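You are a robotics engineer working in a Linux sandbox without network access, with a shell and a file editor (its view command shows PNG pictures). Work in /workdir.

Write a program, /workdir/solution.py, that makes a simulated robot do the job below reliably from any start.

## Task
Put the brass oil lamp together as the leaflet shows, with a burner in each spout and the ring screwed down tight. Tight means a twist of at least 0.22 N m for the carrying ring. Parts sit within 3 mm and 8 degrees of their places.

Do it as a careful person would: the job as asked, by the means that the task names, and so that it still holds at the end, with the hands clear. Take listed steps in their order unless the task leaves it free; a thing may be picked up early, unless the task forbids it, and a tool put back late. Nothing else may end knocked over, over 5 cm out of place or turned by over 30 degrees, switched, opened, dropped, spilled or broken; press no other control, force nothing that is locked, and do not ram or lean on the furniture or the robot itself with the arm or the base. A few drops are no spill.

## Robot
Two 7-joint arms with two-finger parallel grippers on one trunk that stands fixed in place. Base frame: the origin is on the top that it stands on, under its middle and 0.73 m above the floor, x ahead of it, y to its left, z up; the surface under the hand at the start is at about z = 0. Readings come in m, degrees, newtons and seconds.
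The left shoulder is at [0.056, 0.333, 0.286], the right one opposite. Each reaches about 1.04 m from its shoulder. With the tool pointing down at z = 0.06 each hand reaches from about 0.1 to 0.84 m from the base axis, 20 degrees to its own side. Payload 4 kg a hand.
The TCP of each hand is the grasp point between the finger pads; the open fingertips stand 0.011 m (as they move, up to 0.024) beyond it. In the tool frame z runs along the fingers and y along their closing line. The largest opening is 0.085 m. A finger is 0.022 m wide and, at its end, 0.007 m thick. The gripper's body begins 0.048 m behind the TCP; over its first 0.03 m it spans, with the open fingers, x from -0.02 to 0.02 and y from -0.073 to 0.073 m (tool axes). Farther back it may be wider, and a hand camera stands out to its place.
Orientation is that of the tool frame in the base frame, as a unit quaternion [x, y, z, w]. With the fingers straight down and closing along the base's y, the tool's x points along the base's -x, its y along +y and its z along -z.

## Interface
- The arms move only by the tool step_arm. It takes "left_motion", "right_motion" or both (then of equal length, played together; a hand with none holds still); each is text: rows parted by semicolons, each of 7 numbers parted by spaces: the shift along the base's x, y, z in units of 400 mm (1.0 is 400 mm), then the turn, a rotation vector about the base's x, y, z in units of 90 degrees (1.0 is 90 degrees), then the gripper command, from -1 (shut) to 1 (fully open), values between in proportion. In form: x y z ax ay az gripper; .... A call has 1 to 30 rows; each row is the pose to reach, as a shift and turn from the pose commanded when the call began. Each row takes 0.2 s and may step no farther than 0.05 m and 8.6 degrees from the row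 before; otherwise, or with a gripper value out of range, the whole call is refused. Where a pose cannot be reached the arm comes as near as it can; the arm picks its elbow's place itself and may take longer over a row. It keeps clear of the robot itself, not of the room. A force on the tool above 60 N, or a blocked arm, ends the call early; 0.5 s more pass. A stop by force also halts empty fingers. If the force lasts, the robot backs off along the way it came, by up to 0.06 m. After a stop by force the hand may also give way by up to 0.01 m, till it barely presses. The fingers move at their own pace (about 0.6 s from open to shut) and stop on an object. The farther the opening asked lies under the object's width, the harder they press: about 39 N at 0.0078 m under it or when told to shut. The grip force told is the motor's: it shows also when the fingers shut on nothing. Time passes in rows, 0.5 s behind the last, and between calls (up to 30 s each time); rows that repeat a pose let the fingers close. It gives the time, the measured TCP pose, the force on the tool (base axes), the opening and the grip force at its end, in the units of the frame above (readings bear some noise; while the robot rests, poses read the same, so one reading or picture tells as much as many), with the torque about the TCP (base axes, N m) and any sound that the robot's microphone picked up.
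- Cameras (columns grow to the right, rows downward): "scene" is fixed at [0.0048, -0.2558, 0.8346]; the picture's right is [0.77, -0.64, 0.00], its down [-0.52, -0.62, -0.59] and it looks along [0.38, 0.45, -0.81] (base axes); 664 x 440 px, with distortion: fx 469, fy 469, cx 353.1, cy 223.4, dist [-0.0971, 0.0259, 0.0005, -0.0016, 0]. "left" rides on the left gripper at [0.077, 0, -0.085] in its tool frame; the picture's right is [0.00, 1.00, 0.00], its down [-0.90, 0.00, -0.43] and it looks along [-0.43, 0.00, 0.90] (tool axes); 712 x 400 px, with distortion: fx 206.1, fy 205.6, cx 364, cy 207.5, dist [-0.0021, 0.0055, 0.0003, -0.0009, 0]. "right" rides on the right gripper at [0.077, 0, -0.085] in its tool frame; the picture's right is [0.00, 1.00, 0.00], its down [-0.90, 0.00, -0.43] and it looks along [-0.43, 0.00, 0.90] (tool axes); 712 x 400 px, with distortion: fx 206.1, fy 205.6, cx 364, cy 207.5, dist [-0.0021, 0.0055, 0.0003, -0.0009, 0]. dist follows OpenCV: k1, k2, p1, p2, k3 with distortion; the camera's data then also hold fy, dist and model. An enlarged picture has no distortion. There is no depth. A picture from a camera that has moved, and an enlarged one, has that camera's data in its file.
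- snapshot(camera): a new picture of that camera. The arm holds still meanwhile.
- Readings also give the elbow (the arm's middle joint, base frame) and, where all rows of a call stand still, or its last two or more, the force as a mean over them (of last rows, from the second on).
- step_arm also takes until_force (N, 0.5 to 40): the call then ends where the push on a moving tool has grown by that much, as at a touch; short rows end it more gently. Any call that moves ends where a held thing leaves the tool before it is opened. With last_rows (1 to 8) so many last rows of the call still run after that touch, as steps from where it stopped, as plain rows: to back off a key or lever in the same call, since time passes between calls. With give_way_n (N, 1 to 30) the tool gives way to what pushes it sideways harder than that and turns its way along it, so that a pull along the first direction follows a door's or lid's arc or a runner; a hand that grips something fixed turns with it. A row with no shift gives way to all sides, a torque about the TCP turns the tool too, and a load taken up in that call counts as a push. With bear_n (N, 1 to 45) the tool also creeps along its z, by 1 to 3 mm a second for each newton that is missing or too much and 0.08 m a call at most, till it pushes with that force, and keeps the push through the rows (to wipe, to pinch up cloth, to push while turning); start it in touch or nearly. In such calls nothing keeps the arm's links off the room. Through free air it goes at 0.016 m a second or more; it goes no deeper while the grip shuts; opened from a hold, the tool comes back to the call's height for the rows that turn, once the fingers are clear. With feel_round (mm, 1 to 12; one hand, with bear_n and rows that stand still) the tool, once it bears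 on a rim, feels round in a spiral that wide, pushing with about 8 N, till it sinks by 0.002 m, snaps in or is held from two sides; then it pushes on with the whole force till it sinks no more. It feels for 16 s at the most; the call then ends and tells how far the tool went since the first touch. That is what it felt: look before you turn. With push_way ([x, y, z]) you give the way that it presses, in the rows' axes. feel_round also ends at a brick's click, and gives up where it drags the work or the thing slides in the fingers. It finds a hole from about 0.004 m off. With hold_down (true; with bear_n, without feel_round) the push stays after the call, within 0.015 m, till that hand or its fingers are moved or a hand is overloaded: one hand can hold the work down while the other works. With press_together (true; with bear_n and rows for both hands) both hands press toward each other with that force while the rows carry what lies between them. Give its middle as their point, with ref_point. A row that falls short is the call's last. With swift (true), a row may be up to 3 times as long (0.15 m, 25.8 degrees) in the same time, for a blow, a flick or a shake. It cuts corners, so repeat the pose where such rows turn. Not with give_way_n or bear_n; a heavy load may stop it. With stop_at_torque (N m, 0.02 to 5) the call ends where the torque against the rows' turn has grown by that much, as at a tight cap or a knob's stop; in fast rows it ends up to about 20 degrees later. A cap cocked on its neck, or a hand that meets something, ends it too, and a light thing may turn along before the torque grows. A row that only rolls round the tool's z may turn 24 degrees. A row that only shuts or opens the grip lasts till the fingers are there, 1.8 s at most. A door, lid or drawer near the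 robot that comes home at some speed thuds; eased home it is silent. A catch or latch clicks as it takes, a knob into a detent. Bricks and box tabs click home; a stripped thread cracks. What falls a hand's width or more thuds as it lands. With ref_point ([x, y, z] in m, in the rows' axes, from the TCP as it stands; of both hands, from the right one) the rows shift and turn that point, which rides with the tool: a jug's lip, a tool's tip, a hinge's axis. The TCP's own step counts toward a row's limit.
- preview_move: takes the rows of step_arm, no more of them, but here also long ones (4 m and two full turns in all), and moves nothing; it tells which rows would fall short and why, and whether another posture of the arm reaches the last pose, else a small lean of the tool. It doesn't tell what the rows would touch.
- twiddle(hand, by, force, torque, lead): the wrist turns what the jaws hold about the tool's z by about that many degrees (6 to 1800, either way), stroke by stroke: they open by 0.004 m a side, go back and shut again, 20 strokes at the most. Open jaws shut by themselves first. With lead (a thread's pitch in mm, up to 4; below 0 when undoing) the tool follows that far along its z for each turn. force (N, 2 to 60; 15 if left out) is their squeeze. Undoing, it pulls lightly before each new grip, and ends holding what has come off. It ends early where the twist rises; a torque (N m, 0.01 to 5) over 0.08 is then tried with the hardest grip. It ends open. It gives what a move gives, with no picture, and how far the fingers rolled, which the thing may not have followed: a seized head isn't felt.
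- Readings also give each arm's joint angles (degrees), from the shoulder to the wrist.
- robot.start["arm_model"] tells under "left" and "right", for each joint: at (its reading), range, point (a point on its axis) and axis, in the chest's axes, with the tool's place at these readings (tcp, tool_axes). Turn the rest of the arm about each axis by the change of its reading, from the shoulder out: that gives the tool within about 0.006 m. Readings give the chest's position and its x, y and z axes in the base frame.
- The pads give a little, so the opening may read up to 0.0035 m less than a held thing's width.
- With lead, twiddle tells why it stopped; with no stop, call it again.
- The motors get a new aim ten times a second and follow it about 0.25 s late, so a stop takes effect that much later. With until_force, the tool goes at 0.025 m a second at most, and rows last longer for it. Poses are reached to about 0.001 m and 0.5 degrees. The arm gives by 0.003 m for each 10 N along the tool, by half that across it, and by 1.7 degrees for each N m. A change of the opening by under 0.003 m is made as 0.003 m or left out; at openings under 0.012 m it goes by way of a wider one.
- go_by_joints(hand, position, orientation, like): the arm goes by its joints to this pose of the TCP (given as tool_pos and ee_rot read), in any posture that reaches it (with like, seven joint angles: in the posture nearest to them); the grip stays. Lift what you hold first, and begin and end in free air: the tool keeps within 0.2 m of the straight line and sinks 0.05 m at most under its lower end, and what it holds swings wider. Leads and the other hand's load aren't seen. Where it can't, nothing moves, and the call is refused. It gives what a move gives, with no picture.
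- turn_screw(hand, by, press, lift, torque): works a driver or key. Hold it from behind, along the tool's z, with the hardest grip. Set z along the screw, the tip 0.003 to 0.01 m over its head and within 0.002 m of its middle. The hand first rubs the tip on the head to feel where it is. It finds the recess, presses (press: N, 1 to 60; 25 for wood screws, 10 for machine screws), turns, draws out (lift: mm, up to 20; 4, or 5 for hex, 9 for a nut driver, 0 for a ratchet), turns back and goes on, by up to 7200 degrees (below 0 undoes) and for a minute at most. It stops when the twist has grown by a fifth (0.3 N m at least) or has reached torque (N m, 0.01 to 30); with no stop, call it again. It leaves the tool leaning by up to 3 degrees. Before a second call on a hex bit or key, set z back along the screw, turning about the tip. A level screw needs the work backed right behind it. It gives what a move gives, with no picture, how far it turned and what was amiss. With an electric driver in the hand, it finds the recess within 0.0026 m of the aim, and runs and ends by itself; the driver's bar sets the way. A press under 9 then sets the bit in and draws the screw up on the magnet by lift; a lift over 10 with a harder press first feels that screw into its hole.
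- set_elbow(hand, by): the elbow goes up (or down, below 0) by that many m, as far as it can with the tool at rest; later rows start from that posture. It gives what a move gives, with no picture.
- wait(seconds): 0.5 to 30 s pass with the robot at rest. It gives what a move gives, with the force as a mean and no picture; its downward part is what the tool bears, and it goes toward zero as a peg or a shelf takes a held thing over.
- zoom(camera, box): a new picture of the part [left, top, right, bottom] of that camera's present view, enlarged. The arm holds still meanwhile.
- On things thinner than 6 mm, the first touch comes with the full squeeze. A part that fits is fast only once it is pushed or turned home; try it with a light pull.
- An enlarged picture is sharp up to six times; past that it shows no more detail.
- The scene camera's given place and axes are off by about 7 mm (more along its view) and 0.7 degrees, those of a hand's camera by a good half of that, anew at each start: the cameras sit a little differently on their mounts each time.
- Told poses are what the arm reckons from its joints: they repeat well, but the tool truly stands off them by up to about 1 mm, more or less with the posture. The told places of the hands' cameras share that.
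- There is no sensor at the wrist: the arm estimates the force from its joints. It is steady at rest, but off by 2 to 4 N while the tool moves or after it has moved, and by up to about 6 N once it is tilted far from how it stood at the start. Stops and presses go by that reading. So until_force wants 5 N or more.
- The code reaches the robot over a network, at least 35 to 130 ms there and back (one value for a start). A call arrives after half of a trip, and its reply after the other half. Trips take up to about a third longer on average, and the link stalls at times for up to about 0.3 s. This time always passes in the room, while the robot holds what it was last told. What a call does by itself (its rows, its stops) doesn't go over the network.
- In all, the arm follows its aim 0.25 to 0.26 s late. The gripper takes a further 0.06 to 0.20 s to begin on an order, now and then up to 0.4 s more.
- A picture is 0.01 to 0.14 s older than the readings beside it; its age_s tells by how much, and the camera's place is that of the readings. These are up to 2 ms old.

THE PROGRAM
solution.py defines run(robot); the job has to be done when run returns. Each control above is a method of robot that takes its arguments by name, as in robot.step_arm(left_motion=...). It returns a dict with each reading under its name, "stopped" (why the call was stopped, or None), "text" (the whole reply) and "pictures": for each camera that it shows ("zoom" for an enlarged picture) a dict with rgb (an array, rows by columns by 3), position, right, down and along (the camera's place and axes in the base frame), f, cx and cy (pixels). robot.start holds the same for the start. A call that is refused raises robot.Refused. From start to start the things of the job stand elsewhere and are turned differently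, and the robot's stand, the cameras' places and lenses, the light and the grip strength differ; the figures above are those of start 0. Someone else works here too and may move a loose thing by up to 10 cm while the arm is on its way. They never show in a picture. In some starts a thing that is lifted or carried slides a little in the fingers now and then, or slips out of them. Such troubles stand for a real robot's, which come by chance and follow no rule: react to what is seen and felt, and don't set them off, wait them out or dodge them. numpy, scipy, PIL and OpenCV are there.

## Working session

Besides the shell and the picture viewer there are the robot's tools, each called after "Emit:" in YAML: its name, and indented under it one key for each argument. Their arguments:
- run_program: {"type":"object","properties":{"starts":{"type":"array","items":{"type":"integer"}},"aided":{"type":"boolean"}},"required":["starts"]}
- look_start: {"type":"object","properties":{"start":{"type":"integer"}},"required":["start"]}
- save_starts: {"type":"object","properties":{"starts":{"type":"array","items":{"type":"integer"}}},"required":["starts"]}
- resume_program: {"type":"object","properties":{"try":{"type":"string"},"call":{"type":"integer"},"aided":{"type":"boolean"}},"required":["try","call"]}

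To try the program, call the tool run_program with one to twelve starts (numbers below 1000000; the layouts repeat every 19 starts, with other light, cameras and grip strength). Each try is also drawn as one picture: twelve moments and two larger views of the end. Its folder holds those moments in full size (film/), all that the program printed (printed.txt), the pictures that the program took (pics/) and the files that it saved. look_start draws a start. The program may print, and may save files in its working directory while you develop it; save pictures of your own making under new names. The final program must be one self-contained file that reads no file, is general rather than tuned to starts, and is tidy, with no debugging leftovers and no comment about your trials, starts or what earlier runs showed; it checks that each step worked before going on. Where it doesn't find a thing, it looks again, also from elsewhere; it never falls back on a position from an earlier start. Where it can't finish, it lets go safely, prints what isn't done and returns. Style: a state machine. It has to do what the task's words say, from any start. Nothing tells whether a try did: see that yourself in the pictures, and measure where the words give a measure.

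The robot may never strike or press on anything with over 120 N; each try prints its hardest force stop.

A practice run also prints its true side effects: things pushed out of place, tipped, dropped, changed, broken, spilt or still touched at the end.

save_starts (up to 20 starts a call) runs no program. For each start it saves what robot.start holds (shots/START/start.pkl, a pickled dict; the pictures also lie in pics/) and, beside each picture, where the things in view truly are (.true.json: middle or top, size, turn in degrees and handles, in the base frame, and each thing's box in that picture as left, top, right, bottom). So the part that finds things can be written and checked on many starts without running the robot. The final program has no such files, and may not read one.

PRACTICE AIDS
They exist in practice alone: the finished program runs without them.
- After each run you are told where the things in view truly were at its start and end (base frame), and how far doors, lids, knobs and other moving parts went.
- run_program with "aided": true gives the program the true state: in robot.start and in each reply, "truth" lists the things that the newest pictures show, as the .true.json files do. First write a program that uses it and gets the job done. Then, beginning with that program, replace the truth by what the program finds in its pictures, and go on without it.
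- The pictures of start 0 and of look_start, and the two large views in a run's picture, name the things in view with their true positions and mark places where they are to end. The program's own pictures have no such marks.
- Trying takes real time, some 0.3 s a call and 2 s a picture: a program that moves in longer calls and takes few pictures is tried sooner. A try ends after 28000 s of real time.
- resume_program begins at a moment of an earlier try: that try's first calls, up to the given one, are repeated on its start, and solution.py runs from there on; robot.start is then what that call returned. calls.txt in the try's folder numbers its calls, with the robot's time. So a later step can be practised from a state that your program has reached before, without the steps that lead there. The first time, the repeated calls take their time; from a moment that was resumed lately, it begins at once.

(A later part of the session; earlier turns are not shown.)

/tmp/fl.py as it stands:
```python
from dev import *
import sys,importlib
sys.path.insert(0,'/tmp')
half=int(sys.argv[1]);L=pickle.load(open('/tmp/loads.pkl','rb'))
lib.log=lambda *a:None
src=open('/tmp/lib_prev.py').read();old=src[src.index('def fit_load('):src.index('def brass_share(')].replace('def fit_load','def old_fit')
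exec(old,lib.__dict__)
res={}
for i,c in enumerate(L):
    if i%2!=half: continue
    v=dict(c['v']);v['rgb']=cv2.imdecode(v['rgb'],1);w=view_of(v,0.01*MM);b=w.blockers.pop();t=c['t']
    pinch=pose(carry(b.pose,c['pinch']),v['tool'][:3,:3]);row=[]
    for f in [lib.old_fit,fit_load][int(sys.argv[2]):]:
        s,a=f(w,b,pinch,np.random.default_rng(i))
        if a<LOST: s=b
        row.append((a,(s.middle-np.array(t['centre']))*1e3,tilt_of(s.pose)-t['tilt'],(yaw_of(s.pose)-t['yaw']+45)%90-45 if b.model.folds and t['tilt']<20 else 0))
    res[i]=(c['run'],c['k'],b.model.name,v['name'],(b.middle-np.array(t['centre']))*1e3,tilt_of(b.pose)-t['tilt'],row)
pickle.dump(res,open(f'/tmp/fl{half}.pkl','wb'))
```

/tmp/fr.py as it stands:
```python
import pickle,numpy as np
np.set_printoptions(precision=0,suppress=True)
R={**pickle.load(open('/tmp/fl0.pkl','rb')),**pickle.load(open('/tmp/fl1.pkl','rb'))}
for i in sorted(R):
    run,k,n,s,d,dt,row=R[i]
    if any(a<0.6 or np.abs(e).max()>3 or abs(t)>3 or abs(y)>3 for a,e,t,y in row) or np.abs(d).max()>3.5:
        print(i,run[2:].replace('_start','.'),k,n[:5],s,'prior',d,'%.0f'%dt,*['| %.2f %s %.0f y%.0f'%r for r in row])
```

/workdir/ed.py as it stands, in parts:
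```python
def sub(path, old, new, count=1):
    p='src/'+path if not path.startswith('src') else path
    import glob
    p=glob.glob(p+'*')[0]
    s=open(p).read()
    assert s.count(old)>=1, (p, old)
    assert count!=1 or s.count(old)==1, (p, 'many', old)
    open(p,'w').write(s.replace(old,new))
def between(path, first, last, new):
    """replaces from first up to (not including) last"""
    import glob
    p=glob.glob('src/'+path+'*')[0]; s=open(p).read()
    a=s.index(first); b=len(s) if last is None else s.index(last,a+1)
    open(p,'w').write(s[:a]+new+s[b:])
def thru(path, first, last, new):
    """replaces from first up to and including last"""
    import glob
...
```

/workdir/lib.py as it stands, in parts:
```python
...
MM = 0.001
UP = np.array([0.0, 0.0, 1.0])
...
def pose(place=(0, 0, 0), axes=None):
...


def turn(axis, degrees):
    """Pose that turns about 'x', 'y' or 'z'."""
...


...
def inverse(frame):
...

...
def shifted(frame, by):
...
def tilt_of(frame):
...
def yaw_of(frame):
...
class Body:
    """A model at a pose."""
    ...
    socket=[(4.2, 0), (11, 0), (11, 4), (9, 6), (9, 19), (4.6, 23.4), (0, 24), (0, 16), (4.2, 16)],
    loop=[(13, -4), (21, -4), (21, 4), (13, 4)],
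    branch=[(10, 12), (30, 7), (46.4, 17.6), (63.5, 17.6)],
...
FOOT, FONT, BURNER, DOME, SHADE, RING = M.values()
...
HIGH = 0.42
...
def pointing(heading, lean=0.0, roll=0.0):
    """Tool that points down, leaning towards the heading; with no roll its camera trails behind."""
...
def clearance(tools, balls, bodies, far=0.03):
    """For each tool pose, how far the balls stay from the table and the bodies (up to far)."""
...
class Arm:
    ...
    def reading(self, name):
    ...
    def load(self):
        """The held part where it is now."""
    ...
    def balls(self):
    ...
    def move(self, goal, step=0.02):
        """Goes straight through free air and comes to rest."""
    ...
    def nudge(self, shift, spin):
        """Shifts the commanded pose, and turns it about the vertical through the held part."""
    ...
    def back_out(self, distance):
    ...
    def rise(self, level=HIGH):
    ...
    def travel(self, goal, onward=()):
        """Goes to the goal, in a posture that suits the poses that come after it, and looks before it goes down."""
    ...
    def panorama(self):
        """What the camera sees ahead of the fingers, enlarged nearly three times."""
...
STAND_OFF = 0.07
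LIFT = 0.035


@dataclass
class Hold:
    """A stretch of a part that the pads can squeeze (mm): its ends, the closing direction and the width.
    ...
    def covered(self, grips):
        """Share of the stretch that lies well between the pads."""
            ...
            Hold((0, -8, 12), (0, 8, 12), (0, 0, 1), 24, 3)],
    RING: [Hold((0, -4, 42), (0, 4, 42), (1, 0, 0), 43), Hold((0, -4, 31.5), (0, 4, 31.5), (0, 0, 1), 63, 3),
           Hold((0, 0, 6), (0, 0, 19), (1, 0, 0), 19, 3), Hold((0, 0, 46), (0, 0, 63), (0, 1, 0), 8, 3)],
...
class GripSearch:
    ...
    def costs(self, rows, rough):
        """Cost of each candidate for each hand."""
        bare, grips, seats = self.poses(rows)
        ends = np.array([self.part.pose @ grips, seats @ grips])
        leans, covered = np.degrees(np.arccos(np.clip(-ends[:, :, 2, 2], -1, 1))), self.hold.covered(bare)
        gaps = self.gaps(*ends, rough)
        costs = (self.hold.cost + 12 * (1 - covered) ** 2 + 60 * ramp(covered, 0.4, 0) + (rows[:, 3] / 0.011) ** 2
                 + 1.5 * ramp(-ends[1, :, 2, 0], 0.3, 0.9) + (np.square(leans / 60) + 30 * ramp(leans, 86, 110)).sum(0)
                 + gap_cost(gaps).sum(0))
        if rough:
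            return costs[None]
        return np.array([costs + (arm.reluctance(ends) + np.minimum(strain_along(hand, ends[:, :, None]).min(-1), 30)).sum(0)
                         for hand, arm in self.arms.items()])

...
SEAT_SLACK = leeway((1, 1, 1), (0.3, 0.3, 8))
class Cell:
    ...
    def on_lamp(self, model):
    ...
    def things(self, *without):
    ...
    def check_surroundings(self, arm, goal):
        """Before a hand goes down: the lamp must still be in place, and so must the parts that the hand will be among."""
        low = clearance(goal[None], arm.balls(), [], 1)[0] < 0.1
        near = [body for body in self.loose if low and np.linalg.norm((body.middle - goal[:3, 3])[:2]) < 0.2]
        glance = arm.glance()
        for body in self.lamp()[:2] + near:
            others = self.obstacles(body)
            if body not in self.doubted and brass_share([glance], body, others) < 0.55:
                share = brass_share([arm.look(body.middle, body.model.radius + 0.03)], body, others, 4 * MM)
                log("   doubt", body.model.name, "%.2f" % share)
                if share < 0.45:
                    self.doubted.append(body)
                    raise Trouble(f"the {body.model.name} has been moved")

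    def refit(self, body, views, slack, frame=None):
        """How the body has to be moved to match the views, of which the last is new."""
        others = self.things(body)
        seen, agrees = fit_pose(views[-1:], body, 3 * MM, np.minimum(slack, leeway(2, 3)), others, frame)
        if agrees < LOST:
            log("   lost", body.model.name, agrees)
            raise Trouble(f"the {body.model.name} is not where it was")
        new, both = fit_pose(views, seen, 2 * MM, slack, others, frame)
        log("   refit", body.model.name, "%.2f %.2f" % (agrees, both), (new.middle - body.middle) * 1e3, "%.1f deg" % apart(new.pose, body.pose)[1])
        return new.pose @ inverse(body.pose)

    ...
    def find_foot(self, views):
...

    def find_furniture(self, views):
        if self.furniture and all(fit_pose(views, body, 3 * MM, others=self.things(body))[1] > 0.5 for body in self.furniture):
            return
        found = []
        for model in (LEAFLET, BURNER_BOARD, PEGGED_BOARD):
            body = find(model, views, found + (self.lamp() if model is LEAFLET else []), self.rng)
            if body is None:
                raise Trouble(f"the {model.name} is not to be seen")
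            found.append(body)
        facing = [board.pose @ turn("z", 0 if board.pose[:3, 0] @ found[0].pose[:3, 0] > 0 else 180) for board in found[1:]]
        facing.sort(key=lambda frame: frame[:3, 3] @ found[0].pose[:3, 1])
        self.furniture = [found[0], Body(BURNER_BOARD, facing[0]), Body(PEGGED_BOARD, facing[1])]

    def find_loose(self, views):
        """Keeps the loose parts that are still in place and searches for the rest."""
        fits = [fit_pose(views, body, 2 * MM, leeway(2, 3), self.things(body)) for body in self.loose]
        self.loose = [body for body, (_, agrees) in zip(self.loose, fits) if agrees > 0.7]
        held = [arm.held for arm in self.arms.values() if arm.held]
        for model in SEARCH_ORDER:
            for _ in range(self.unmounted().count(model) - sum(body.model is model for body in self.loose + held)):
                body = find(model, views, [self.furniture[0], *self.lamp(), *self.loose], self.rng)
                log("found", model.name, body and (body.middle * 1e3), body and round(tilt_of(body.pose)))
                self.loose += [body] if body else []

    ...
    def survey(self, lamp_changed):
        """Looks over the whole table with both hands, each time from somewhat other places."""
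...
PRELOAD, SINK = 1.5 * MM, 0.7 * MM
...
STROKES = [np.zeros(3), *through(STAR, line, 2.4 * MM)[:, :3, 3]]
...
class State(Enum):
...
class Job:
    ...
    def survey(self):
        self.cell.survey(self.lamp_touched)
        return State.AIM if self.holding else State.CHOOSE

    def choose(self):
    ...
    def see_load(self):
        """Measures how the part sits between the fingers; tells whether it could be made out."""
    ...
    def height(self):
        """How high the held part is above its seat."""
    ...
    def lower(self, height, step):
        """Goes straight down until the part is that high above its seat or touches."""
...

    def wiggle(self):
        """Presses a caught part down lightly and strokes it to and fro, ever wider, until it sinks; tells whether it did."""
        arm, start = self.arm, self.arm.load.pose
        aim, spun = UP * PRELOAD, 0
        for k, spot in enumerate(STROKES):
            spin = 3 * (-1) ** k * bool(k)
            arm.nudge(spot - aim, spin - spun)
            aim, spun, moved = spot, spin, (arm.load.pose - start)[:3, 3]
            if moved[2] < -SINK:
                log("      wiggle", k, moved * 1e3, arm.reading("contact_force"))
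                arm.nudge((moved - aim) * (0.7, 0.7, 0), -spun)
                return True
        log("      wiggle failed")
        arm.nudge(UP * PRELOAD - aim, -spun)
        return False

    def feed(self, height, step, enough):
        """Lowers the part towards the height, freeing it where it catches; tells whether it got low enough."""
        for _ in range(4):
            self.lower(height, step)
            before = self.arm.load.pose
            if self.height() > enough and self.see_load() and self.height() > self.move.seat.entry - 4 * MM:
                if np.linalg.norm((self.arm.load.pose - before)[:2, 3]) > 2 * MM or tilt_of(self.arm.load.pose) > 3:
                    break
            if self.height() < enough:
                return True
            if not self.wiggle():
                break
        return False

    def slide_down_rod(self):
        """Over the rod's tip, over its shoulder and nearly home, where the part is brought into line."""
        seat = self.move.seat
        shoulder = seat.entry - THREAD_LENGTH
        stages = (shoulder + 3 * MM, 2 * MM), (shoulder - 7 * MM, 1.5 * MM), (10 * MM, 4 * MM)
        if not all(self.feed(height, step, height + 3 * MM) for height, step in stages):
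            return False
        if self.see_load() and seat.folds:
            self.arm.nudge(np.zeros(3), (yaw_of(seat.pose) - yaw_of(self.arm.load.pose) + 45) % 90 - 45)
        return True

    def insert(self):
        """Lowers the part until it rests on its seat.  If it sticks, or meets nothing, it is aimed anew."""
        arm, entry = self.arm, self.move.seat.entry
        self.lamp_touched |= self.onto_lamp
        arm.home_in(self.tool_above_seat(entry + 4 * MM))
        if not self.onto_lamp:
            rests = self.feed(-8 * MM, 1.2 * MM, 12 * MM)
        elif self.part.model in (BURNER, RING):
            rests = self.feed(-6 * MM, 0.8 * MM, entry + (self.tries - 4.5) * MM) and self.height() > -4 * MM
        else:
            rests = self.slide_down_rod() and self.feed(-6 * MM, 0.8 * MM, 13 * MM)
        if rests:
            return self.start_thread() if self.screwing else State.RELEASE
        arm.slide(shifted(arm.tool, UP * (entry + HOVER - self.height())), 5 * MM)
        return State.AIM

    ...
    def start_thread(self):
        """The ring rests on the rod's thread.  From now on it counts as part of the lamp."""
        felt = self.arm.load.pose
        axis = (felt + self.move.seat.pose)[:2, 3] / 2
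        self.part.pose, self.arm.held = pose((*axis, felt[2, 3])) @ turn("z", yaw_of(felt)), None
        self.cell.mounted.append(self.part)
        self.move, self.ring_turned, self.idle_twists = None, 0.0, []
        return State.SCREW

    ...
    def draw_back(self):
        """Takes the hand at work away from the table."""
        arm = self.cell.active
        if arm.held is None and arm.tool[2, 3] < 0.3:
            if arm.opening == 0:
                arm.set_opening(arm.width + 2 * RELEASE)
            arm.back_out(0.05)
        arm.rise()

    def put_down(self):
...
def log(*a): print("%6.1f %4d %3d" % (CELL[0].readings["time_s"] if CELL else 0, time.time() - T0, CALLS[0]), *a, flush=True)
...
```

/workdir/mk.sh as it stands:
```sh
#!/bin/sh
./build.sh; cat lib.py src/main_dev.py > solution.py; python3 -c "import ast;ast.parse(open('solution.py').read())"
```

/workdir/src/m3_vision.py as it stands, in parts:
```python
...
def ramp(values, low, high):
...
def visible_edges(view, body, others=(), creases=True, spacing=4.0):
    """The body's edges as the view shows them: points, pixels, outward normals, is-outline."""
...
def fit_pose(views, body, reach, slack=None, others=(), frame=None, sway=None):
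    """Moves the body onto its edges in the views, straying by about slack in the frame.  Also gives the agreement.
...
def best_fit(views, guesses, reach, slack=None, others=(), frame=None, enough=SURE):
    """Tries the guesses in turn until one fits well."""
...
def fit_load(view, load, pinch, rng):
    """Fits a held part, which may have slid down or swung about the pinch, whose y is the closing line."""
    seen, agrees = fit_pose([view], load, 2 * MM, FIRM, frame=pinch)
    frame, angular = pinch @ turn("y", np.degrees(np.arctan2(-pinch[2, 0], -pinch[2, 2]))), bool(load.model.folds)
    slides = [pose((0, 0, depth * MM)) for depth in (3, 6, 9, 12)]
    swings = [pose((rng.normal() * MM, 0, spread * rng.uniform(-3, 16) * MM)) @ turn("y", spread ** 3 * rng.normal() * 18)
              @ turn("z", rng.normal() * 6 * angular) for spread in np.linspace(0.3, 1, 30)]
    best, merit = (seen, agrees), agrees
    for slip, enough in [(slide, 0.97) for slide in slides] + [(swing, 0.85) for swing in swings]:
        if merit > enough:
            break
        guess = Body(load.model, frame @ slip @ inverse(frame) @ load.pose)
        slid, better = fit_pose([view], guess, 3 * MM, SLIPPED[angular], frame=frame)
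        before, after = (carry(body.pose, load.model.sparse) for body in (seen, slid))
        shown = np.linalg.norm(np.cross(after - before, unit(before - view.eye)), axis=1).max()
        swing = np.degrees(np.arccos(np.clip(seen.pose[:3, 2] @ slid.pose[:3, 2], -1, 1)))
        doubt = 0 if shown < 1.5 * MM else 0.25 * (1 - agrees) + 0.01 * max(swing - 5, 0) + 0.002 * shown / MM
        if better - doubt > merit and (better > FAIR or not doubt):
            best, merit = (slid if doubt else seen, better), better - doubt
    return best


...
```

```bash
cd /workdir && export PYTHONPATH=$PYTHONPATH:/workdir && cat > /tmp/e4.py <<'E'
from ed import *
sub('m2','loop=[(13, -4), (21, -4), (21, 4), (13, 4)]','loop=[(13, -4), (21, -4), (22, 0), (21, 4), (13, 4), (12, 0)]')
sub('m3','0.01 * max(swing - 5, 0)','0.012 * max(swing - 1.5, 0)')
sub('m5','''        leans, covered = np.degrees(np.arccos(np.clip(-ends[:, :, 2, 2], -1, 1))), self.hold.covered(bare)
        gaps = self.gaps(*ends, rough)
        costs = (self.hold.cost + 12 * (1 - covered) ** 2 + 60 * ramp(covered, 0.4, 0) + (rows[:, 3] / 0.011) ** 2
''','''        leans, covered = np.degrees(np.arccos(np.clip(-ends[:, :, 2, 2], -1, 1))), self.hold.covered(bare)
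        bare[:, :3, 3] += SLIDE * np.einsum("nij,nj->ni", bare[:, :3, :3], ends[1, :, 2, :3])
        reserve, gaps = self.hold.covered(bare), self.gaps(*ends, rough)
        costs = (self.hold.cost + 12 * (1 - covered) ** 2 + 60 * ramp(covered, 0.4, 0) + 2 * (1 - reserve) + (rows[:, 3] / 0.011) ** 2
''')
sub('m5','''        """Cost of each candidate for each hand."""''','''        """Cost of each candidate for each hand.  A good grip would still hold if the part slid down a little."""''')
sub('m5','LIFT = 0.035\n','LIFT = 0.035\nSLIDE = 9 * MM\n')
sub('m6','''        others = self.things(body)
        seen, agrees = fit_pose(views[-1:]''','''        others = self.things(body)
        views = [view for view in views if visible_edges(view, body, others)[3].sum() > 30] or views
        seen, agrees = fit_pose(views[-1:]''')
sub('m6','''        low = clearance(goal[None], arm.balls(), [], 1)[0] < 0.1
''','''        low = arm.held is None and clearance(goal[None], arm.balls(), [], 1)[0] < 0.1
''')
sub('m6','''so must the parts that the hand will be among."""''','''so must the parts that an empty hand will be among."""''')
sub('m6','''    def find_furniture(self, views):''','''    def find_lamp(self, arm):
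        """A short search for the lamp alone, by a hand that holds a part."""
        views, spot = [], self.foot.pose[:2, 3]
        for side in (arm.side, -arm.side):
            arm.travel(shifted(pointing(180), (*spot + (-0.03, 0.08 * side), HIGH - 0.03)))
            views.append(arm.panorama())
        self.find_foot(views)
        for font in self.on_lamp(FONT):
            guesses = [Body(FONT, font.pose @ turn("z", spin)) for spin in sorted(range(-40, 41, 10), key=abs)]
            seen = best_fit(views, guesses, 4 * MM, SEAT_SLACK, [self.foot], enough=0.75)[0]
            change = font.pose @ turn("z", yaw_of(seen.pose) - yaw_of(font.pose)) @ inverse(font.pose)
            for body in self.mounted:
                body.pose = change @ body.pose

    def find_furniture(self, views):''')
sub('m6','''        held = [arm.held for arm in self.arms.values() if arm.held]
''','')
sub('m6','for body in self.loose + held)','for body in self.loose)')
sub('m7','''        self.cell.survey(self.lamp_touched)
        return State.AIM if self.holding else State.CHOOSE
''','''        if self.holding:
            self.cell.find_lamp(self.arm)
            return State.AIM
        self.cell.survey(self.lamp_touched)
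        return State.CHOOSE
''')
sub('m7','''            arm.back_out(0.05)
        arm.rise()
''','''            arm.back_out(0.05)
        arm.rise(HIGH - 0.03)
''')
between('m7','    def wiggle(self):','    def slide_down_rod(self):','''    def wiggle(self):
        """Presses a caught part down lightly and strokes it to and fro, ever wider; gives the stroke at which it sank."""
        arm, start = self.arm, self.arm.load.pose
        aim, spun = UP * PRELOAD, 0
        for stroke, spot in enumerate(STROKES):
            spin = 3 * (-1) ** stroke * bool(stroke)
            arm.nudge(spot - aim, spin - spun)
            aim, spun, moved = spot, spin, (arm.load.pose - start)[:3, 3]
            if moved[2] < -SINK:
                log("      wiggle", stroke, moved * 1e3, arm.reading("contact_force"))
                arm.nudge((moved - aim) * (0.7, 0.7, 0), -spun)
                return stroke
        log("      wiggle failed")
        arm.nudge(UP * PRELOAD - aim, -spun)
        return None

    def feed(self, height, step, enough):
        """Lowers the part towards the height, freeing it where it catches; tells whether it got low enough.

        A part that catches above its guide's entry has slid down in the fingers by that much.
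        """
        arm, entry = self.arm, self.move.seat.entry
        for _ in range(4):
            self.lower(height, step)
            before = arm.load.pose
            if self.height() > enough and self.see_load() and self.height() > entry - 4 * MM:
                if np.linalg.norm((arm.load.pose - before)[:2, 3]) > 2 * MM or tilt_of(arm.load.pose) > 3:
                    break
            if self.height() < enough:
                return True
            slid, stroke = self.height() - entry, self.wiggle()
            if slid > MM and stroke != 0:
                arm.held.pose = inverse(arm.tool) @ shifted(arm.load.pose, -UP * slid)
            if stroke is None:
                break
        return False

''')
sub('m7','''            rests = self.feed(-6 * MM, 0.8 * MM, entry + (self.tries - 4.5) * MM) and self.height() > -4 * MM
''','''            inside = entry + (self.tries - (3 if self.screwing else 4.5)) * MM
            rests = self.feed(-6 * MM, 0.8 * MM, inside) and self.height() > -4 * MM
''')
sub('m7','''        felt = self.arm.load.pose
        axis = (felt + self.move.seat.pose)[:2, 3] / 2
        self.part.pose, self.arm.held = pose((*axis, felt[2, 3])) @ turn("z", yaw_of(felt)), None
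''','''        felt, seat = self.arm.load.pose, self.move.seat.pose
        place = (*(felt + seat)[:2, 3] / 2, min(felt[2, 3], seat[2, 3] + 6 * MM))
        self.part.pose, self.arm.held = pose(place) @ turn("z", yaw_of(felt)), None
''')
E
python3 /tmp/e4.py && ./mk.sh; time (OMP_NUM_THREADS=1 python3 /tmp/fl.py 0 1 & OMP_NUM_THREADS=1 python3 /tmp/fl.py 1 1; wait); python3 /tmp/fr.py | sed 's/  */ /g; s/\[ /[/g; s/\. / /g; s/\.\]/]/g'
```

```text
3 4.0 39 burne AIM prior [2 1 -11] -29 | 0.86 [1 1 -12] -28 y0
4 4.0 44 burne AIM prior [2 1 -11] -36 | 0.88 [2 1 -11] -37 y0
27 4.10 37 burne PICK prior [0 -1 3] 4 | 0.88 [-1 -0 2] 3 y0
34 4.10 84 burne AIM prior [0 -1 5] 0 | 0.99 [0 0 5] 1 y0
35 4.10 96 burne AIM prior [1 -2 8] -2 | 1.00 [0 -1 4] 1 y0
39 4.10 118 shade AIM prior [-1 -2 4] 0 | 0.87 [-1 -2 0] 0 y-0
40 4.10 131 shade PICK prior [1 0 11] 0 | 0.81 [0 -1 -0] 0 y0
99 4.6 100 dome AIM prior [2 -1 6] -2 | 0.99 [3 -2 5] -1 y0
109 4.6 168 ring AIM prior [-0 0 9] -5 | 0.97 [-1 -0 1] -2 y0
151 4.9 25 font AIM prior [-0 -1 6] -1 | 0.95 [-0 -1 1] 0 y-0
152 4.9 36 font AIM prior [2 0 18] -0 | 0.95 [1 0 1] -0 y-0
161 4.9 92 burne AIM prior [-1 -0 5] -1 | 0.82 [-0 1 3] -1 y0
175 7.24 24 font AIM prior [-0 -0 4] -2 | 0.93 [0 -0 0] -1 y-0
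201 7.24 150 ring AIM prior [-1 -1 7] 0 | 0.91 [-2 -2 6] 1 y-0
202 7.24 151 ring INSERT prior [-1 -1 6] -1 | 0.88 [-2 -1 6] -1 y-0
203 7.24 152 ring INSERT prior [-1 -1 6] 0 | 0.91 [-1 -1 3] 1 y0
204 7.24 156 ring AIM prior [-2 -2 6] -1 | 0.93 [-1 -2 2] 1 y0
205 7.24 157 ring INSERT prior [-2 -1 6] 0 | 0.93 [-2 -1 6] 1 y0
206 7.24 158 ring INSERT prior [-2 -2 6] 0 | 0.87 [-2 -2 6] 0 y0
207 7.24 162 ring AIM prior [-2 -2 5] 0 | 0.91 [-2 -2 5] 0 y-0
269 7.32 81 burne PICK prior [2 0 -2] 1 | 0.79 [3 0 -2] 1 y0
277 7.32 117 shade INSERT prior [0 1 -1] 0 | 0.88 [-1 1 -3] 4 y1
278 7.32 121 shade AIM prior [0 2 -3] -4 | 0.89 [0 1 -3] -3 y-0
279 7.32 122 shade INSERT prior [-2 1 -4] -1 | 0.94 [-1 1 -4] -1 y-0
280 7.32 123 shade INSERT prior [-1 2 -4] -0 | 0.93 [1 1 -1] 0 y-0
317 7.34 25 font AIM prior [0 -0 6] -3 | 0.94 [-0 -0 0] -2 y0
331 7.34 109 dome AIM prior [0 1 13] -15 | 0.63 [-0 -1 -3] -2 y0
344 7.35 121 dome AIM prior [1 0 4] -1 | 0.85 [2 -0 2] 0 y0
354 7.35 160 ring AIM prior [1 1 4] 0 | 0.88 [-1 1 3] 1 y0
real	1m16.544s
user	2m22.759s
sys	0m0.198s
```

```bash
cd /workdir && export PYTHONPATH=$PYTHONPATH:/workdir && cat > /tmp/e5.py <<'E'
from ed import *
sub('m5','Hold((0, -4, 42), (0, 4, 42), (1, 0, 0), 43), Hold((0, -4, 31.5), (0, 4, 31.5), (0, 0, 1), 63, 3)','Hold((0, -4, 42), (0, 4, 42), (1, 0, 0), 44), Hold((0, -4, 32), (0, 4, 32), (0, 0, 1), 64, 3)')
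E
python3 /tmp/e5.py && ./mk.sh && (timeout 280 python3 fake.py 037_start34 037_start28 037_start35 | tail -3 & timeout 280 python3 fake.py 034_start8 034_start4 034_start6 | tail -3; wait); grep -h "  grip " /tmp/dry_037_start34_0.txt | cut -c18-130
```

```text
037_start34 0 32s real 596s sim 8 {'carry rows': 475, 'top': 420, 'jump held': 2, 'jump': 3} []
037_start28 0 63s real 574s sim 8 {'carry rows': 502, 'top': 345} []
037_start35 0 36s real 608s sim 8 {'carry rows': 424, 'top': 344, 'jump': 7} []
034_start8 0 95s real 674s sim 8 {'carry rows': 531, 'top': 420, 'jump': 3, 'jump held': 1} []
034_start4 0 57s real 546s sim 8 {'carry rows': 469, 'top': 305, 'jump': 1} []
034_start6 0 44s real 617s sim 8 {'carry rows': 490, 'top': 344, 'jump': 1} []
  grip font 52 cost 2.3 left gap [3.77 5.79] [ 28.   0.  13.  -1. 273. 226.] cover 1.00
  grip burner 16 cost 8.1 right gap [2.36 3.77] [-86.   1.   3.   5. 355. 144.] cover 0.74
  grip burner 16 cost 2.8 right gap [4.21 3.05] [-12.   0.   6.   0.  61. 300.] cover 0.84
  grip burner 16 cost 3.9 right gap [3.81 3.41] [ 30.   0.   5.   5.  34. 286.] cover 0.77
  grip burner 16 cost 3.9 right gap [4.25 3.72] [ 33.   0.   5.   7.  -1. 258.] cover 0.80
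  grip dome 24 cost 3.1 left gap [4.13 6.  ] [ 79.   0.   5.  -0. 239. 204.] cover 0.99
  grip shade holder 26 cost 7.3 right gap [2.61 6.  ] [ -1.   1.  -0.  -0. 255.  42.] cover 0.40
  grip ring 44 cost 6.8 right gap [2.52 6.  ] [ 24.   1.   4.   8. 233. 177.] cover 0.68
  grip ring 8 cost 0.4 right gap [3.18 6.  ] [ 0.  1. 22.  0. -9. 71.] cover 1.00
```

```bash
cd /workdir; ls; wc -l src/*.py; ls runs | tail -20; cat resume.txt 2>/dev/null
```

```text
build.sh
bundle.py
dev.py
ed.py
fake.py
ikfit.py
lg
lib.py
lib_old.py
mk.sh
mont.py
p1.py
p2.py
p3.py
p4.py
p5.py
p6.py
pics
rect.py
resume.txt
runs
shapefit.py
shots
solution.py
src
src_030
src_033
src_034
src_037
start0
t1.py
t10.py
t11.py
t12.py
t13.py
t14.py
t2.py
t3.py
t4.py
t5.py
t6.py
t7.py
t8.py
t9.py
tab.py
tplan.py
tr.py
tsearch.py
vw.py
    23 src/e1.py
    27 src/e2.py
    14 src/e3.py
    35 src/e4.py
    18 src/e5.py
    29 src/e6.py
    36 src/e7.py
    25 src/e8.py
    31 src/e9.py
   101 src/exp_base.py
   283 src/m1_geometry.py
    65 src/m2_models.py
   392 src/m3_vision.py
   567 src/m4_arms.py
   212 src/m5_grips.py
   282 src/m6_cell.py
   461 src/m7_job.py
    64 src/m9_dev.py
     4 src/main_dev.py
    21 src/x1.py
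    20 src/x2.py
    35 src/x3.py
    28 src/x4.py
    15 src/x5.py
    37 src/x6.py
  2825 total
033_start3
033_start7
034_start0
034_start10
034_start12
034_start4
034_start6
034_start7
034_start8
034_start9
035_start0
036_start7
037_start24
037_start26
037_start28
037_start32
037_start33
037_start34
037_start35
037_start37
034_start7 83 INSERT
```

```bash
cd /workdir; cat src/main_dev.py; cat src/m9_dev.py; ./mk.sh; wc -l solution.py
```

```text
@developed
def run(job, state):
    job.run(state)


import pickle, sys, time, traceback, glob, io, os
np.set_printoptions(precision=2, suppress=True, linewidth=200)
STOP = False
PICS, TAG, CELL, T0, CALLS, MARKS = [], [""], [], time.time(), [0], {}
def log(*a): print("%6.1f %4d %3d" % (CELL[0].readings["time_s"] if CELL else 0, time.time() - T0, CALLS[0]), *a, flush=True)
from contextlib import contextmanager
@contextmanager
def logged(kind):
    try: yield
    except kind as e: log("   refused:", e)
def fmt(T):
    s = step_of(T); return "%s mm %s deg" % (s[:3] * 1e3, np.degrees(s[3:]))
def record(arm, picture):
    jpg = cv2.imencode(".jpg", picture["rgb"], [cv2.IMWRITE_JPEG_QUALITY, 96, cv2.IMWRITE_JPEG_SAMPLING_FACTOR, cv2.IMWRITE_JPEG_SAMPLING_FACTOR_444])[1]
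    PICS.append(dict(picture, rgb=jpg, hand=arm.hand, tool=arm.tool, width=float(arm.reading("width")), truth=arm.cell.readings.get("truth"),
                     name=TAG[0], mount=arm.mount, cast=arm.cast, time=arm.cell.readings["time_s"], held=arm.held and (arm.held.model.name, arm.load.pose),
                     bodies=[(b.model.name, b.pose.copy()) for b in arm.cell.obstacles()]))
MODELS = {m.name: m for m in [*M.values(), BURNER_BOARD, PEGGED_BOARD, LEAFLET]}
class Saver(pickle.Pickler):
    def persistent_id(self, o):
        if isinstance(o, Model): return o.name
        if isinstance(o, View): return "view"
        if CELL and o is CELL[0].robot: return "robot"
        if CELL and o is CELL[0].readings: return "readings"
        if isinstance(o, type) and o.__name__ in ("Job", "Cell", "Arm", "Body", "Plan", "Seat", "Hold"): return "class " + o.__name__
class Loader(pickle.Unpickler):
    robot = None
    def persistent_load(self, k):
        if k.startswith("class "): return globals()[k[6:]]
        return {"view": None, "robot": self.robot, "readings": dict(self.robot.start) if self.robot else {}}.get(k, MODELS.get(k))
def checkpoint(job, state):
    f = io.BytesIO(); Saver(f).dump(job)
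    r = job.cell.readings
    MARKS[CALLS[0], state.name] = (f.getvalue(), r["time_s"], {k: v for k, v in r.items() if k not in ("pictures", "truth", "text")})
def restore(blob, robot=None):
    l = Loader(io.BytesIO(blob)); l.robot = robot; return l.load()
class Counted:
    def __init__(self, robot): self._r = robot; self.start = robot.start; self.Refused = robot.Refused
    def __getattr__(self, k):
        def call(**a):
            CALLS[0] += 1; return getattr(self._r, k)(**a)
        return call
def developed(work):
    def run(robot):
        sys.stdout = open("log.txt", "w", buffering=1)
        robot = Counted(robot); job, state = Job(robot), State.CLEAR
        try:
            if robot.start["time_s"] > 0:
                name, CALLS[0], state = open("/workdir/resume.txt").read().split(); CALLS[0] = int(CALLS[0])
                blob, t, r = pickle.load(open(f"/workdir/runs/{name}/marks.pkl", "rb"))[CALLS[0], state]
                job, state = restore(blob, robot), State[state]; job.views = []
                for k, v in Job(robot).__dict__.items(): job.__dict__.setdefault(k, v)
                for a in job.cell.arms.values():
                    for k, v in Arm(job.cell, a.hand).__dict__.items(): a.__dict__.setdefault(k, v)
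                if job.move: job.move.__dict__.setdefault("origin", job.part.pose)
                job.cell.readings = {**r, **robot.start}; print("resumed", name, t, robot.start["time_s"])
            CELL.append(job.cell); work(job, state)
            print("end t=%d mounted=%d tight=%s troubles=%s" % (job.cell.readings["time_s"], len(job.cell.mounted), job.tight, job.troubles), file=sys.__stdout__)
        except Exception: traceback.print_exc(file=sys.stdout); print("CRASH", traceback.format_exc()[-300:], file=sys.__stdout__)
        finally:
            pickle.dump(PICS, open("views.pkl", "wb")); pickle.dump(MARKS, open("marks.pkl", "wb"))
    return run
2330 solution.py
```

Emit:
run_program:
  starts: [19,20,21,22,23,25,27,29]
  aided: true

```text
start 19: the program ran to its end; ended at 1314 s after 701 calls; force stops 0; side effects: none; picture: runs/038_start19/film.png
truly, at the start (base frame, m): lamp foot middle [0.395, 0.141, 0.111], turned -68.0 degrees; lamp font middle [0.315, 0.383, 0.039], turned -50.0 degrees; wick burner middle [0.387, 0.028, 0.017], turned -94.0 degrees; wick burner middle [0.167, -0.033, 0.017], turned 49.0 degrees; wick burner middle [0.34, -0.008, 0.023], turned -90.0 degrees; wick burner middle [0.34, -0.06, 0.023], turned -90.0 degrees; font dome middle [0.503, 0.41, 0.036], turned 105.0 degrees; shade holder middle [0.395, -0.09, 0.04], turned 93.0 degrees; carrying ring middle [0.301, -0.157, 0.013], turned 84.0 degrees; burner board middle [0.385, -0.06, 0.013], turned -90.0 degrees; pegged board middle [0.385, 0.36, 0.013], turned -90.0 degrees; lamp leaflet middle [0.606, 0.15, 0.133], turned -90.0 degrees
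truly, at the end (base frame, m): lamp foot middle [0.396, 0.14, 0.111], turned -68.0 degrees; lamp font middle [0.395, 0.14, 0.123], turned -64.0 degrees; wick burner middle [0.367, 0.2, 0.141], turned -10.0 degrees; wick burner middle [0.336, 0.112, 0.141], turned 71.0 degrees; wick burner middle [0.423, 0.081, 0.141], turned -66.0 degrees; wick burner middle [0.455, 0.169, 0.141], turned -79.0 degrees; font dome middle [0.395, 0.14, 0.166], turned 76.0 degrees; shade holder middle [0.395, 0.14, 0.21], turned 117.0 degrees; carrying ring middle [0.396, 0.14, 0.241], turned 76.0 degrees
end t=1313 mounted=8 tight=True troubles=['aim: the font is not where it was', 'aim: a part slipped out of the right hand']

start 20: the program ran to its end; ended at 1042 s after 536 calls; force stops 0; side effects: none; picture: runs/038_start20/film.png
truly, at the start (base frame, m): lamp foot middle [0.355, -0.141, 0.111], turned -131.0 degrees; lamp font middle [0.352, 0.16, 0.025], turned -166.0 degrees; wick burner middle [0.285, -0.308, 0.023], turned -90.0 degrees; wick burner middle [0.167, -0.327, 0.017], turned 121.0 degrees; wick burner middle [0.34, -0.308, 0.023], turned -90.0 degrees; wick burner middle [0.34, -0.36, 0.023], turned -90.0 degrees; font dome middle [0.479, 0.161, 0.028], turned 121.0 degrees; shade holder middle [0.373, -0.491, 0.024], turned 162.0 degrees; carrying ring middle [0.441, -0.341, 0.024], turned 129.0 degrees; lamp leaflet middle [0.606, -0.15, 0.133], turned -90.0 degrees; burner board middle [0.385, -0.36, 0.013], turned -90.0 degrees; pegged board middle [0.385, 0.06, 0.013], turned -90.0 degrees
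truly, at the end (base frame, m): lamp foot middle [0.356, -0.14, 0.111], turned -131.0 degrees; lamp font middle [0.355, -0.14, 0.123], turned -158.0 degrees; wick burner middle [0.416, -0.116, 0.141], turned -82.0 degrees; wick burner middle [0.295, -0.165, 0.141], turned 66.0 degrees; wick burner middle [0.331, -0.079, 0.141], turned -53.0 degrees; wick burner middle [0.38, -0.201, 0.141], turned -83.0 degrees; font dome middle [0.356, -0.14, 0.166], turned 4.0 degrees; shade holder middle [0.356, -0.14, 0.21], turned -69.0 degrees; carrying ring middle [0.356, -0.14, 0.241], turned 149.0 degrees
end t=1041 mounted=8 tight=True troubles=['pick: a part slipped out of the right hand']

start 21: the program ran to its end; ended at 1169 s after 569 calls; force stops 0; side effects: none; picture: runs/038_start21/film.png
truly, at the start (base frame, m): lamp foot middle [0.348, -0.068, 0.111], turned -5.0 degrees; lamp font middle [0.288, 0.137, 0.039], turned 75.0 degrees; wick burner middle [0.283, -0.15, 0.008], turned -180.0 degrees; wick burner middle [0.19, -0.251, 0.017], turned 168.0 degrees; wick burner middle [0.356, -0.152, 0.008], turned 2.0 degrees; wick burner middle [0.309, -0.393, 0.017], turned -163.0 degrees; font dome middle [0.427, 0.192, 0.036], turned 150.0 degrees; shade holder middle [0.434, -0.334, 0.04], turned -103.0 degrees; carrying ring middle [0.312, -0.233, 0.024], turned 25.0 degrees; burner board middle [0.387, -0.257, 0.013], turned -89.0 degrees; pegged board middle [0.378, 0.163, 0.013], turned -89.0 degrees; lamp leaflet middle [0.604, -0.042, 0.133], turned -89.0 degrees
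truly, at the end (base frame, m): lamp foot middle [0.349, -0.066, 0.111], turned -6.0 degrees; lamp font middle [0.349, -0.066, 0.123], turned 102.0 degrees; wick burner middle [0.413, -0.053, 0.141], turned -11.0 degrees; wick burner middle [0.362, -0.13, 0.141], turned 87.0 degrees; wick burner middle [0.335, -0.001, 0.141], turned 160.0 degrees; wick burner middle [0.285, -0.08, 0.141], turned -58.0 degrees; font dome middle [0.349, -0.066, 0.166], turned 99.0 degrees; shade holder middle [0.349, -0.066, 0.21], turned -79.0 degrees; carrying ring middle [0.349, -0.066, 0.241], turned -24.0 degrees
end t=1168 mounted=8 tight=True troubles=[]

start 22: the program ran to its end; ended at 1361 s after 756 calls; force stops 0; side effects: velon ring on the floor; picture: runs/038_start22/film.png
truly, at the start (base frame, m): lamp foot middle [0.337, 0.121, 0.111], turned -79.0 degrees; lamp font middle [0.249, 0.415, 0.025], turned -160.0 degrees; wick burner middle [0.335, -0.001, 0.008], turned -178.0 degrees; wick burner middle [0.171, -0.128, 0.017], turned -118.0 degrees; wick burner middle [0.213, 0.008, 0.008], turned 11.0 degrees; wick burner middle [0.29, -0.11, 0.023], turned -90.0 degrees; font dome middle [0.453, 0.447, 0.016], turned -154.0 degrees; shade holder middle [0.372, -0.147, 0.04], turned 59.0 degrees; carrying ring middle [0.283, -0.203, 0.017], turned -168.0 degrees; lamp leaflet middle [0.556, 0.1, 0.133], turned -90.0 degrees; burner board middle [0.335, -0.11, 0.013], turned -90.0 degrees; pegged board middle [0.335, 0.31, 0.013], turned -90.0 degrees
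truly, at the end (base frame, m): lamp foot middle [0.337, 0.121, 0.111], turned -79.0 degrees; lamp font middle [0.337, 0.121, 0.123], turned -173.0 degrees; wick burner middle [0.402, 0.128, 0.141], turned 69.0 degrees; wick burner middle [0.329, 0.186, 0.141], turned -72.0 degrees; wick burner middle [0.271, 0.112, 0.141], turned -56.0 degrees; wick burner middle [0.345, 0.055, 0.141], turned -99.0 degrees; font dome middle [0.337, 0.121, 0.166], turned -104.0 degrees; shade holder middle [0.338, 0.121, 0.21], turned 97.0 degrees; carrying ring middle [0.633, -0.334, -0.722], turned -50.0 degrees
end t=1361 mounted=7 tight=False troubles=['pick: the fingers met something on their way to the ring', 'pick: the fingers met something on their way to the ring', 'choose: the ring is not where it was', 'choose: no ring is to be seen', 'choose: no ring is to be seen', 'choose: no ring is to be seen', 'choose: no ring is to be seen', 'choose: no ring is to be seen', 'choose: no ring is to be seen', 'choose: no ring is to be seen']

start 23: the program ran to its end; ended at 1304 s after 758 calls; force stops 0; side effects: velon ring on the floor; picture: runs/038_start23/film.png
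truly, at the start (base frame, m): lamp foot middle [0.312, 0.102, 0.111], turned -128.0 degrees; lamp font middle [0.25, 0.383, 0.039], turned 117.0 degrees; wick burner middle [0.204, -0.022, 0.017], turned 11.0 degrees; wick burner middle [0.106, -0.075, 0.017], turned 173.0 degrees; wick burner middle [0.29, -0.058, 0.023], turned -90.0 degrees; wick burner middle [0.319, -0.256, 0.017], turned -53.0 degrees; font dome middle [0.42, 0.31, 0.036], turned -90.0 degrees; shade holder middle [0.417, -0.231, 0.021], turned -6.0 degrees; carrying ring middle [0.285, -0.178, 0.024], turned 151.0 degrees; lamp leaflet middle [0.556, 0.1, 0.133], turned -90.0 degrees; pegged board middle [0.335, 0.31, 0.013], turned -90.0 degrees; burner board middle [0.335, -0.11, 0.013], turned -90.0 degrees
truly, at the end (base frame, m): lamp foot middle [0.312, 0.102, 0.111], turned -128.0 degrees; lamp font middle [0.312, 0.102, 0.123], turned -2.0 degrees; wick burner middle [0.378, 0.1, 0.141], turned 51.0 degrees; wick burner middle [0.246, 0.104, 0.141], turned 27.0 degrees; wick burner middle [0.31, 0.036, 0.141], turned -80.0 degrees; wick burner middle [0.314, 0.168, 0.141], turned 39.0 degrees; font dome middle [0.311, 0.102, 0.166], turned -135.0 degrees; shade holder middle [0.311, 0.102, 0.21], turned -1.0 degrees; carrying ring middle [0.404, -0.789, -0.722], turned -96.0 degrees
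end t=1303 mounted=7 tight=False troubles=['choose: the burner is not where it was', 'aim: a part slipped out of the right hand', 'aim: a part slipped out of the left hand', 'set_down: the ring had to be put down', 'choose: the ring is not where it was', 'choose: no ring is to be seen', 'choose: no ring is to be seen', 'choose: no ring is to be seen', 'choose: no ring is to be seen', 'choose: no ring is to be seen']

start 25: the program ran to its end; ended at 1047 s after 535 calls; force stops 0; side effects: none; picture: runs/038_start25/film.png
truly, at the start (base frame, m): lamp foot middle [0.378, 0.158, 0.111], turned 112.0 degrees; lamp font middle [0.368, 0.395, 0.039], turned -166.0 degrees; wick burner middle [0.28, 0.028, 0.017], turned 25.0 degrees; wick burner middle [0.224, -0.098, 0.017], turned -157.0 degrees; wick burner middle [0.336, 0.051, 0.008], turned 177.0 degrees; wick burner middle [0.34, -0.06, 0.023], turned -90.0 degrees; font dome middle [0.529, 0.427, 0.028], turned 58.0 degrees; shade holder middle [0.322, -0.177, 0.024], turned -178.0 degrees; carrying ring middle [0.389, -0.062, 0.024], turned -154.0 degrees; burner board middle [0.385, -0.06, 0.013], turned -90.0 degrees; pegged board middle [0.385, 0.36, 0.013], turned -90.0 degrees; lamp leaflet middle [0.606, 0.15, 0.133], turned -90.0 degrees
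truly, at the end (base frame, m): lamp foot middle [0.378, 0.158, 0.111], turned 112.0 degrees; lamp font middle [0.377, 0.158, 0.123], turned 165.0 degrees; wick burner middle [0.36, 0.095, 0.141], turned 50.0 degrees; wick burner middle [0.44, 0.141, 0.141], turned -92.0 degrees; wick burner middle [0.313, 0.175, 0.141], turned -154.0 degrees; wick burner middle [0.394, 0.222, 0.141], turned -53.0 degrees; font dome middle [0.378, 0.158, 0.166], turned 18.0 degrees; shade holder middle [0.377, 0.158, 0.21], turned 75.0 degrees; carrying ring middle [0.378, 0.158, 0.241], turned 171.0 degrees
end t=1047 mounted=8 tight=True troubles=[]

start 27: the program ran to its end; ended at 993 s after 479 calls; force stops 0; side effects: none; picture: runs/038_start27/film.png
truly, at the start (base frame, m): lamp foot middle [0.379, -0.13, 0.111], turned 112.0 degrees; lamp font middle [0.296, 0.099, 0.039], turned -127.0 degrees; wick burner middle [0.285, -0.308, 0.023], turned -90.0 degrees; wick burner middle [0.173, -0.368, 0.017], turned 58.0 degrees; wick burner middle [0.281, -0.259, 0.008], turned 1.0 degrees; wick burner middle [0.343, -0.524, 0.017], turned 140.0 degrees; font dome middle [0.502, 0.118, 0.036], turned -119.0 degrees; shade holder middle [0.486, -0.472, 0.022], turned -133.0 degrees; carrying ring middle [0.309, -0.363, 0.024], turned 111.0 degrees; burner board middle [0.385, -0.36, 0.013], turned -90.0 degrees; lamp leaflet middle [0.606, -0.15, 0.133], turned -90.0 degrees; pegged board middle [0.385, 0.06, 0.013], turned -90.0 degrees
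truly, at the end (base frame, m): lamp foot middle [0.379, -0.13, 0.111], turned 112.0 degrees; lamp font middle [0.379, -0.13, 0.123], turned -83.0 degrees; wick burner middle [0.372, -0.064, 0.141], turned -79.0 degrees; wick burner middle [0.314, -0.138, 0.141], turned 26.0 degrees; wick burner middle [0.386, -0.195, 0.141], turned 69.0 degrees; wick burner middle [0.445, -0.122, 0.141], turned -146.0 degrees; font dome middle [0.38, -0.13, 0.166], turned -155.0 degrees; shade holder middle [0.38, -0.13, 0.21], turned 7.0 degrees; carrying ring middle [0.379, -0.13, 0.241], turned -35.0 degrees
end t=993 mounted=8 tight=True troubles=[]

start 29: the program ran to its end; ended at 997 s after 506 calls; force stops 0; side effects: none; picture: runs/038_start29/film.png
truly, at the start (base frame, m): lamp foot middle [0.405, -0.082, 0.111], turned -88.0 degrees; lamp font middle [0.322, 0.132, 0.039], turned -32.0 degrees; wick burner middle [0.285, -0.208, 0.023], turned -90.0 degrees; wick burner middle [0.18, -0.307, 0.017], turned 128.0 degrees; wick burner middle [0.235, -0.185, 0.008], turned -89.0 degrees; wick burner middle [0.34, -0.26, 0.023], turned -90.0 degrees; font dome middle [0.521, 0.256, 0.028], turned -180.0 degrees; shade holder middle [0.445, -0.26, 0.04], turned -90.0 degrees; carrying ring middle [0.361, -0.349, 0.015], turned -106.0 degrees; lamp leaflet middle [0.606, -0.05, 0.133], turned -90.0 degrees; burner board middle [0.385, -0.26, 0.013], turned -90.0 degrees; pegged board middle [0.385, 0.16, 0.013], turned -90.0 degrees
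truly, at the end (base frame, m): lamp foot middle [0.405, -0.082, 0.111], turned -88.0 degrees; lamp font middle [0.405, -0.082, 0.123], turned 7.0 degrees; wick burner middle [0.396, -0.016, 0.141], turned -78.0 degrees; wick burner middle [0.339, -0.09, 0.141], turned -102.0 degrees; wick burner middle [0.471, -0.073, 0.141], turned 22.0 degrees; wick burner middle [0.413, -0.147, 0.141], turned -47.0 degrees; font dome middle [0.405, -0.081, 0.166], turned 132.0 degrees; shade holder middle [0.404, -0.081, 0.21], turned -82.0 degrees; carrying ring middle [0.405, -0.082, 0.241], turned -42.0 degrees
end t=996 mounted=8 tight=True troubles=[]
```

```bash
cd /workdir; ls runs | tail -9; grep -n "" runs/038_start22/log.txt | awk -F: '$1>0' | grep -n -i "ring" | head -5; wc -l runs/038_start22/log.txt runs/038_start23/log.txt; cat lg
```

```text
037_start37
038_start19
038_start20
038_start21
038_start22
038_start23
038_start25
038_start27
038_start29
29:29:  86.5   84  52 found ring [ 283.83 -202.95   16.51] 77
362:362: 793.5  892 398    on lamp? ring 0.24 0.11 [338.13 121.3  210.7 ] 127
368:368: 816.9  909 408 inspect ring [np.float64(0.91)] [ 284.22 -203.58   18.46] 77.3
370:370: 816.9  910 408    grip ring 44 cost 6.4 right gap [2.06 6.  ] [ -19.    0.   14.    9.  315. -131.] cover 0.51
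371:371: 816.9  910 408 plan ring False right 6.4 [ 420. -300.    0.] 0
  641 runs/038_start22/log.txt
  655 runs/038_start23/log.txt
 1296 total
#!/bin/sh
# lg RUN [grep-v pattern]
d=$(ls -d runs/$1* | tail -1); grep -v -E "${2:-travel|== PLAN|at grip|stopped: touch|  grip }" $d/log.txt | sed 's/np.float64//g; s/  */ /g' | cut -c1-${W:-170}
```

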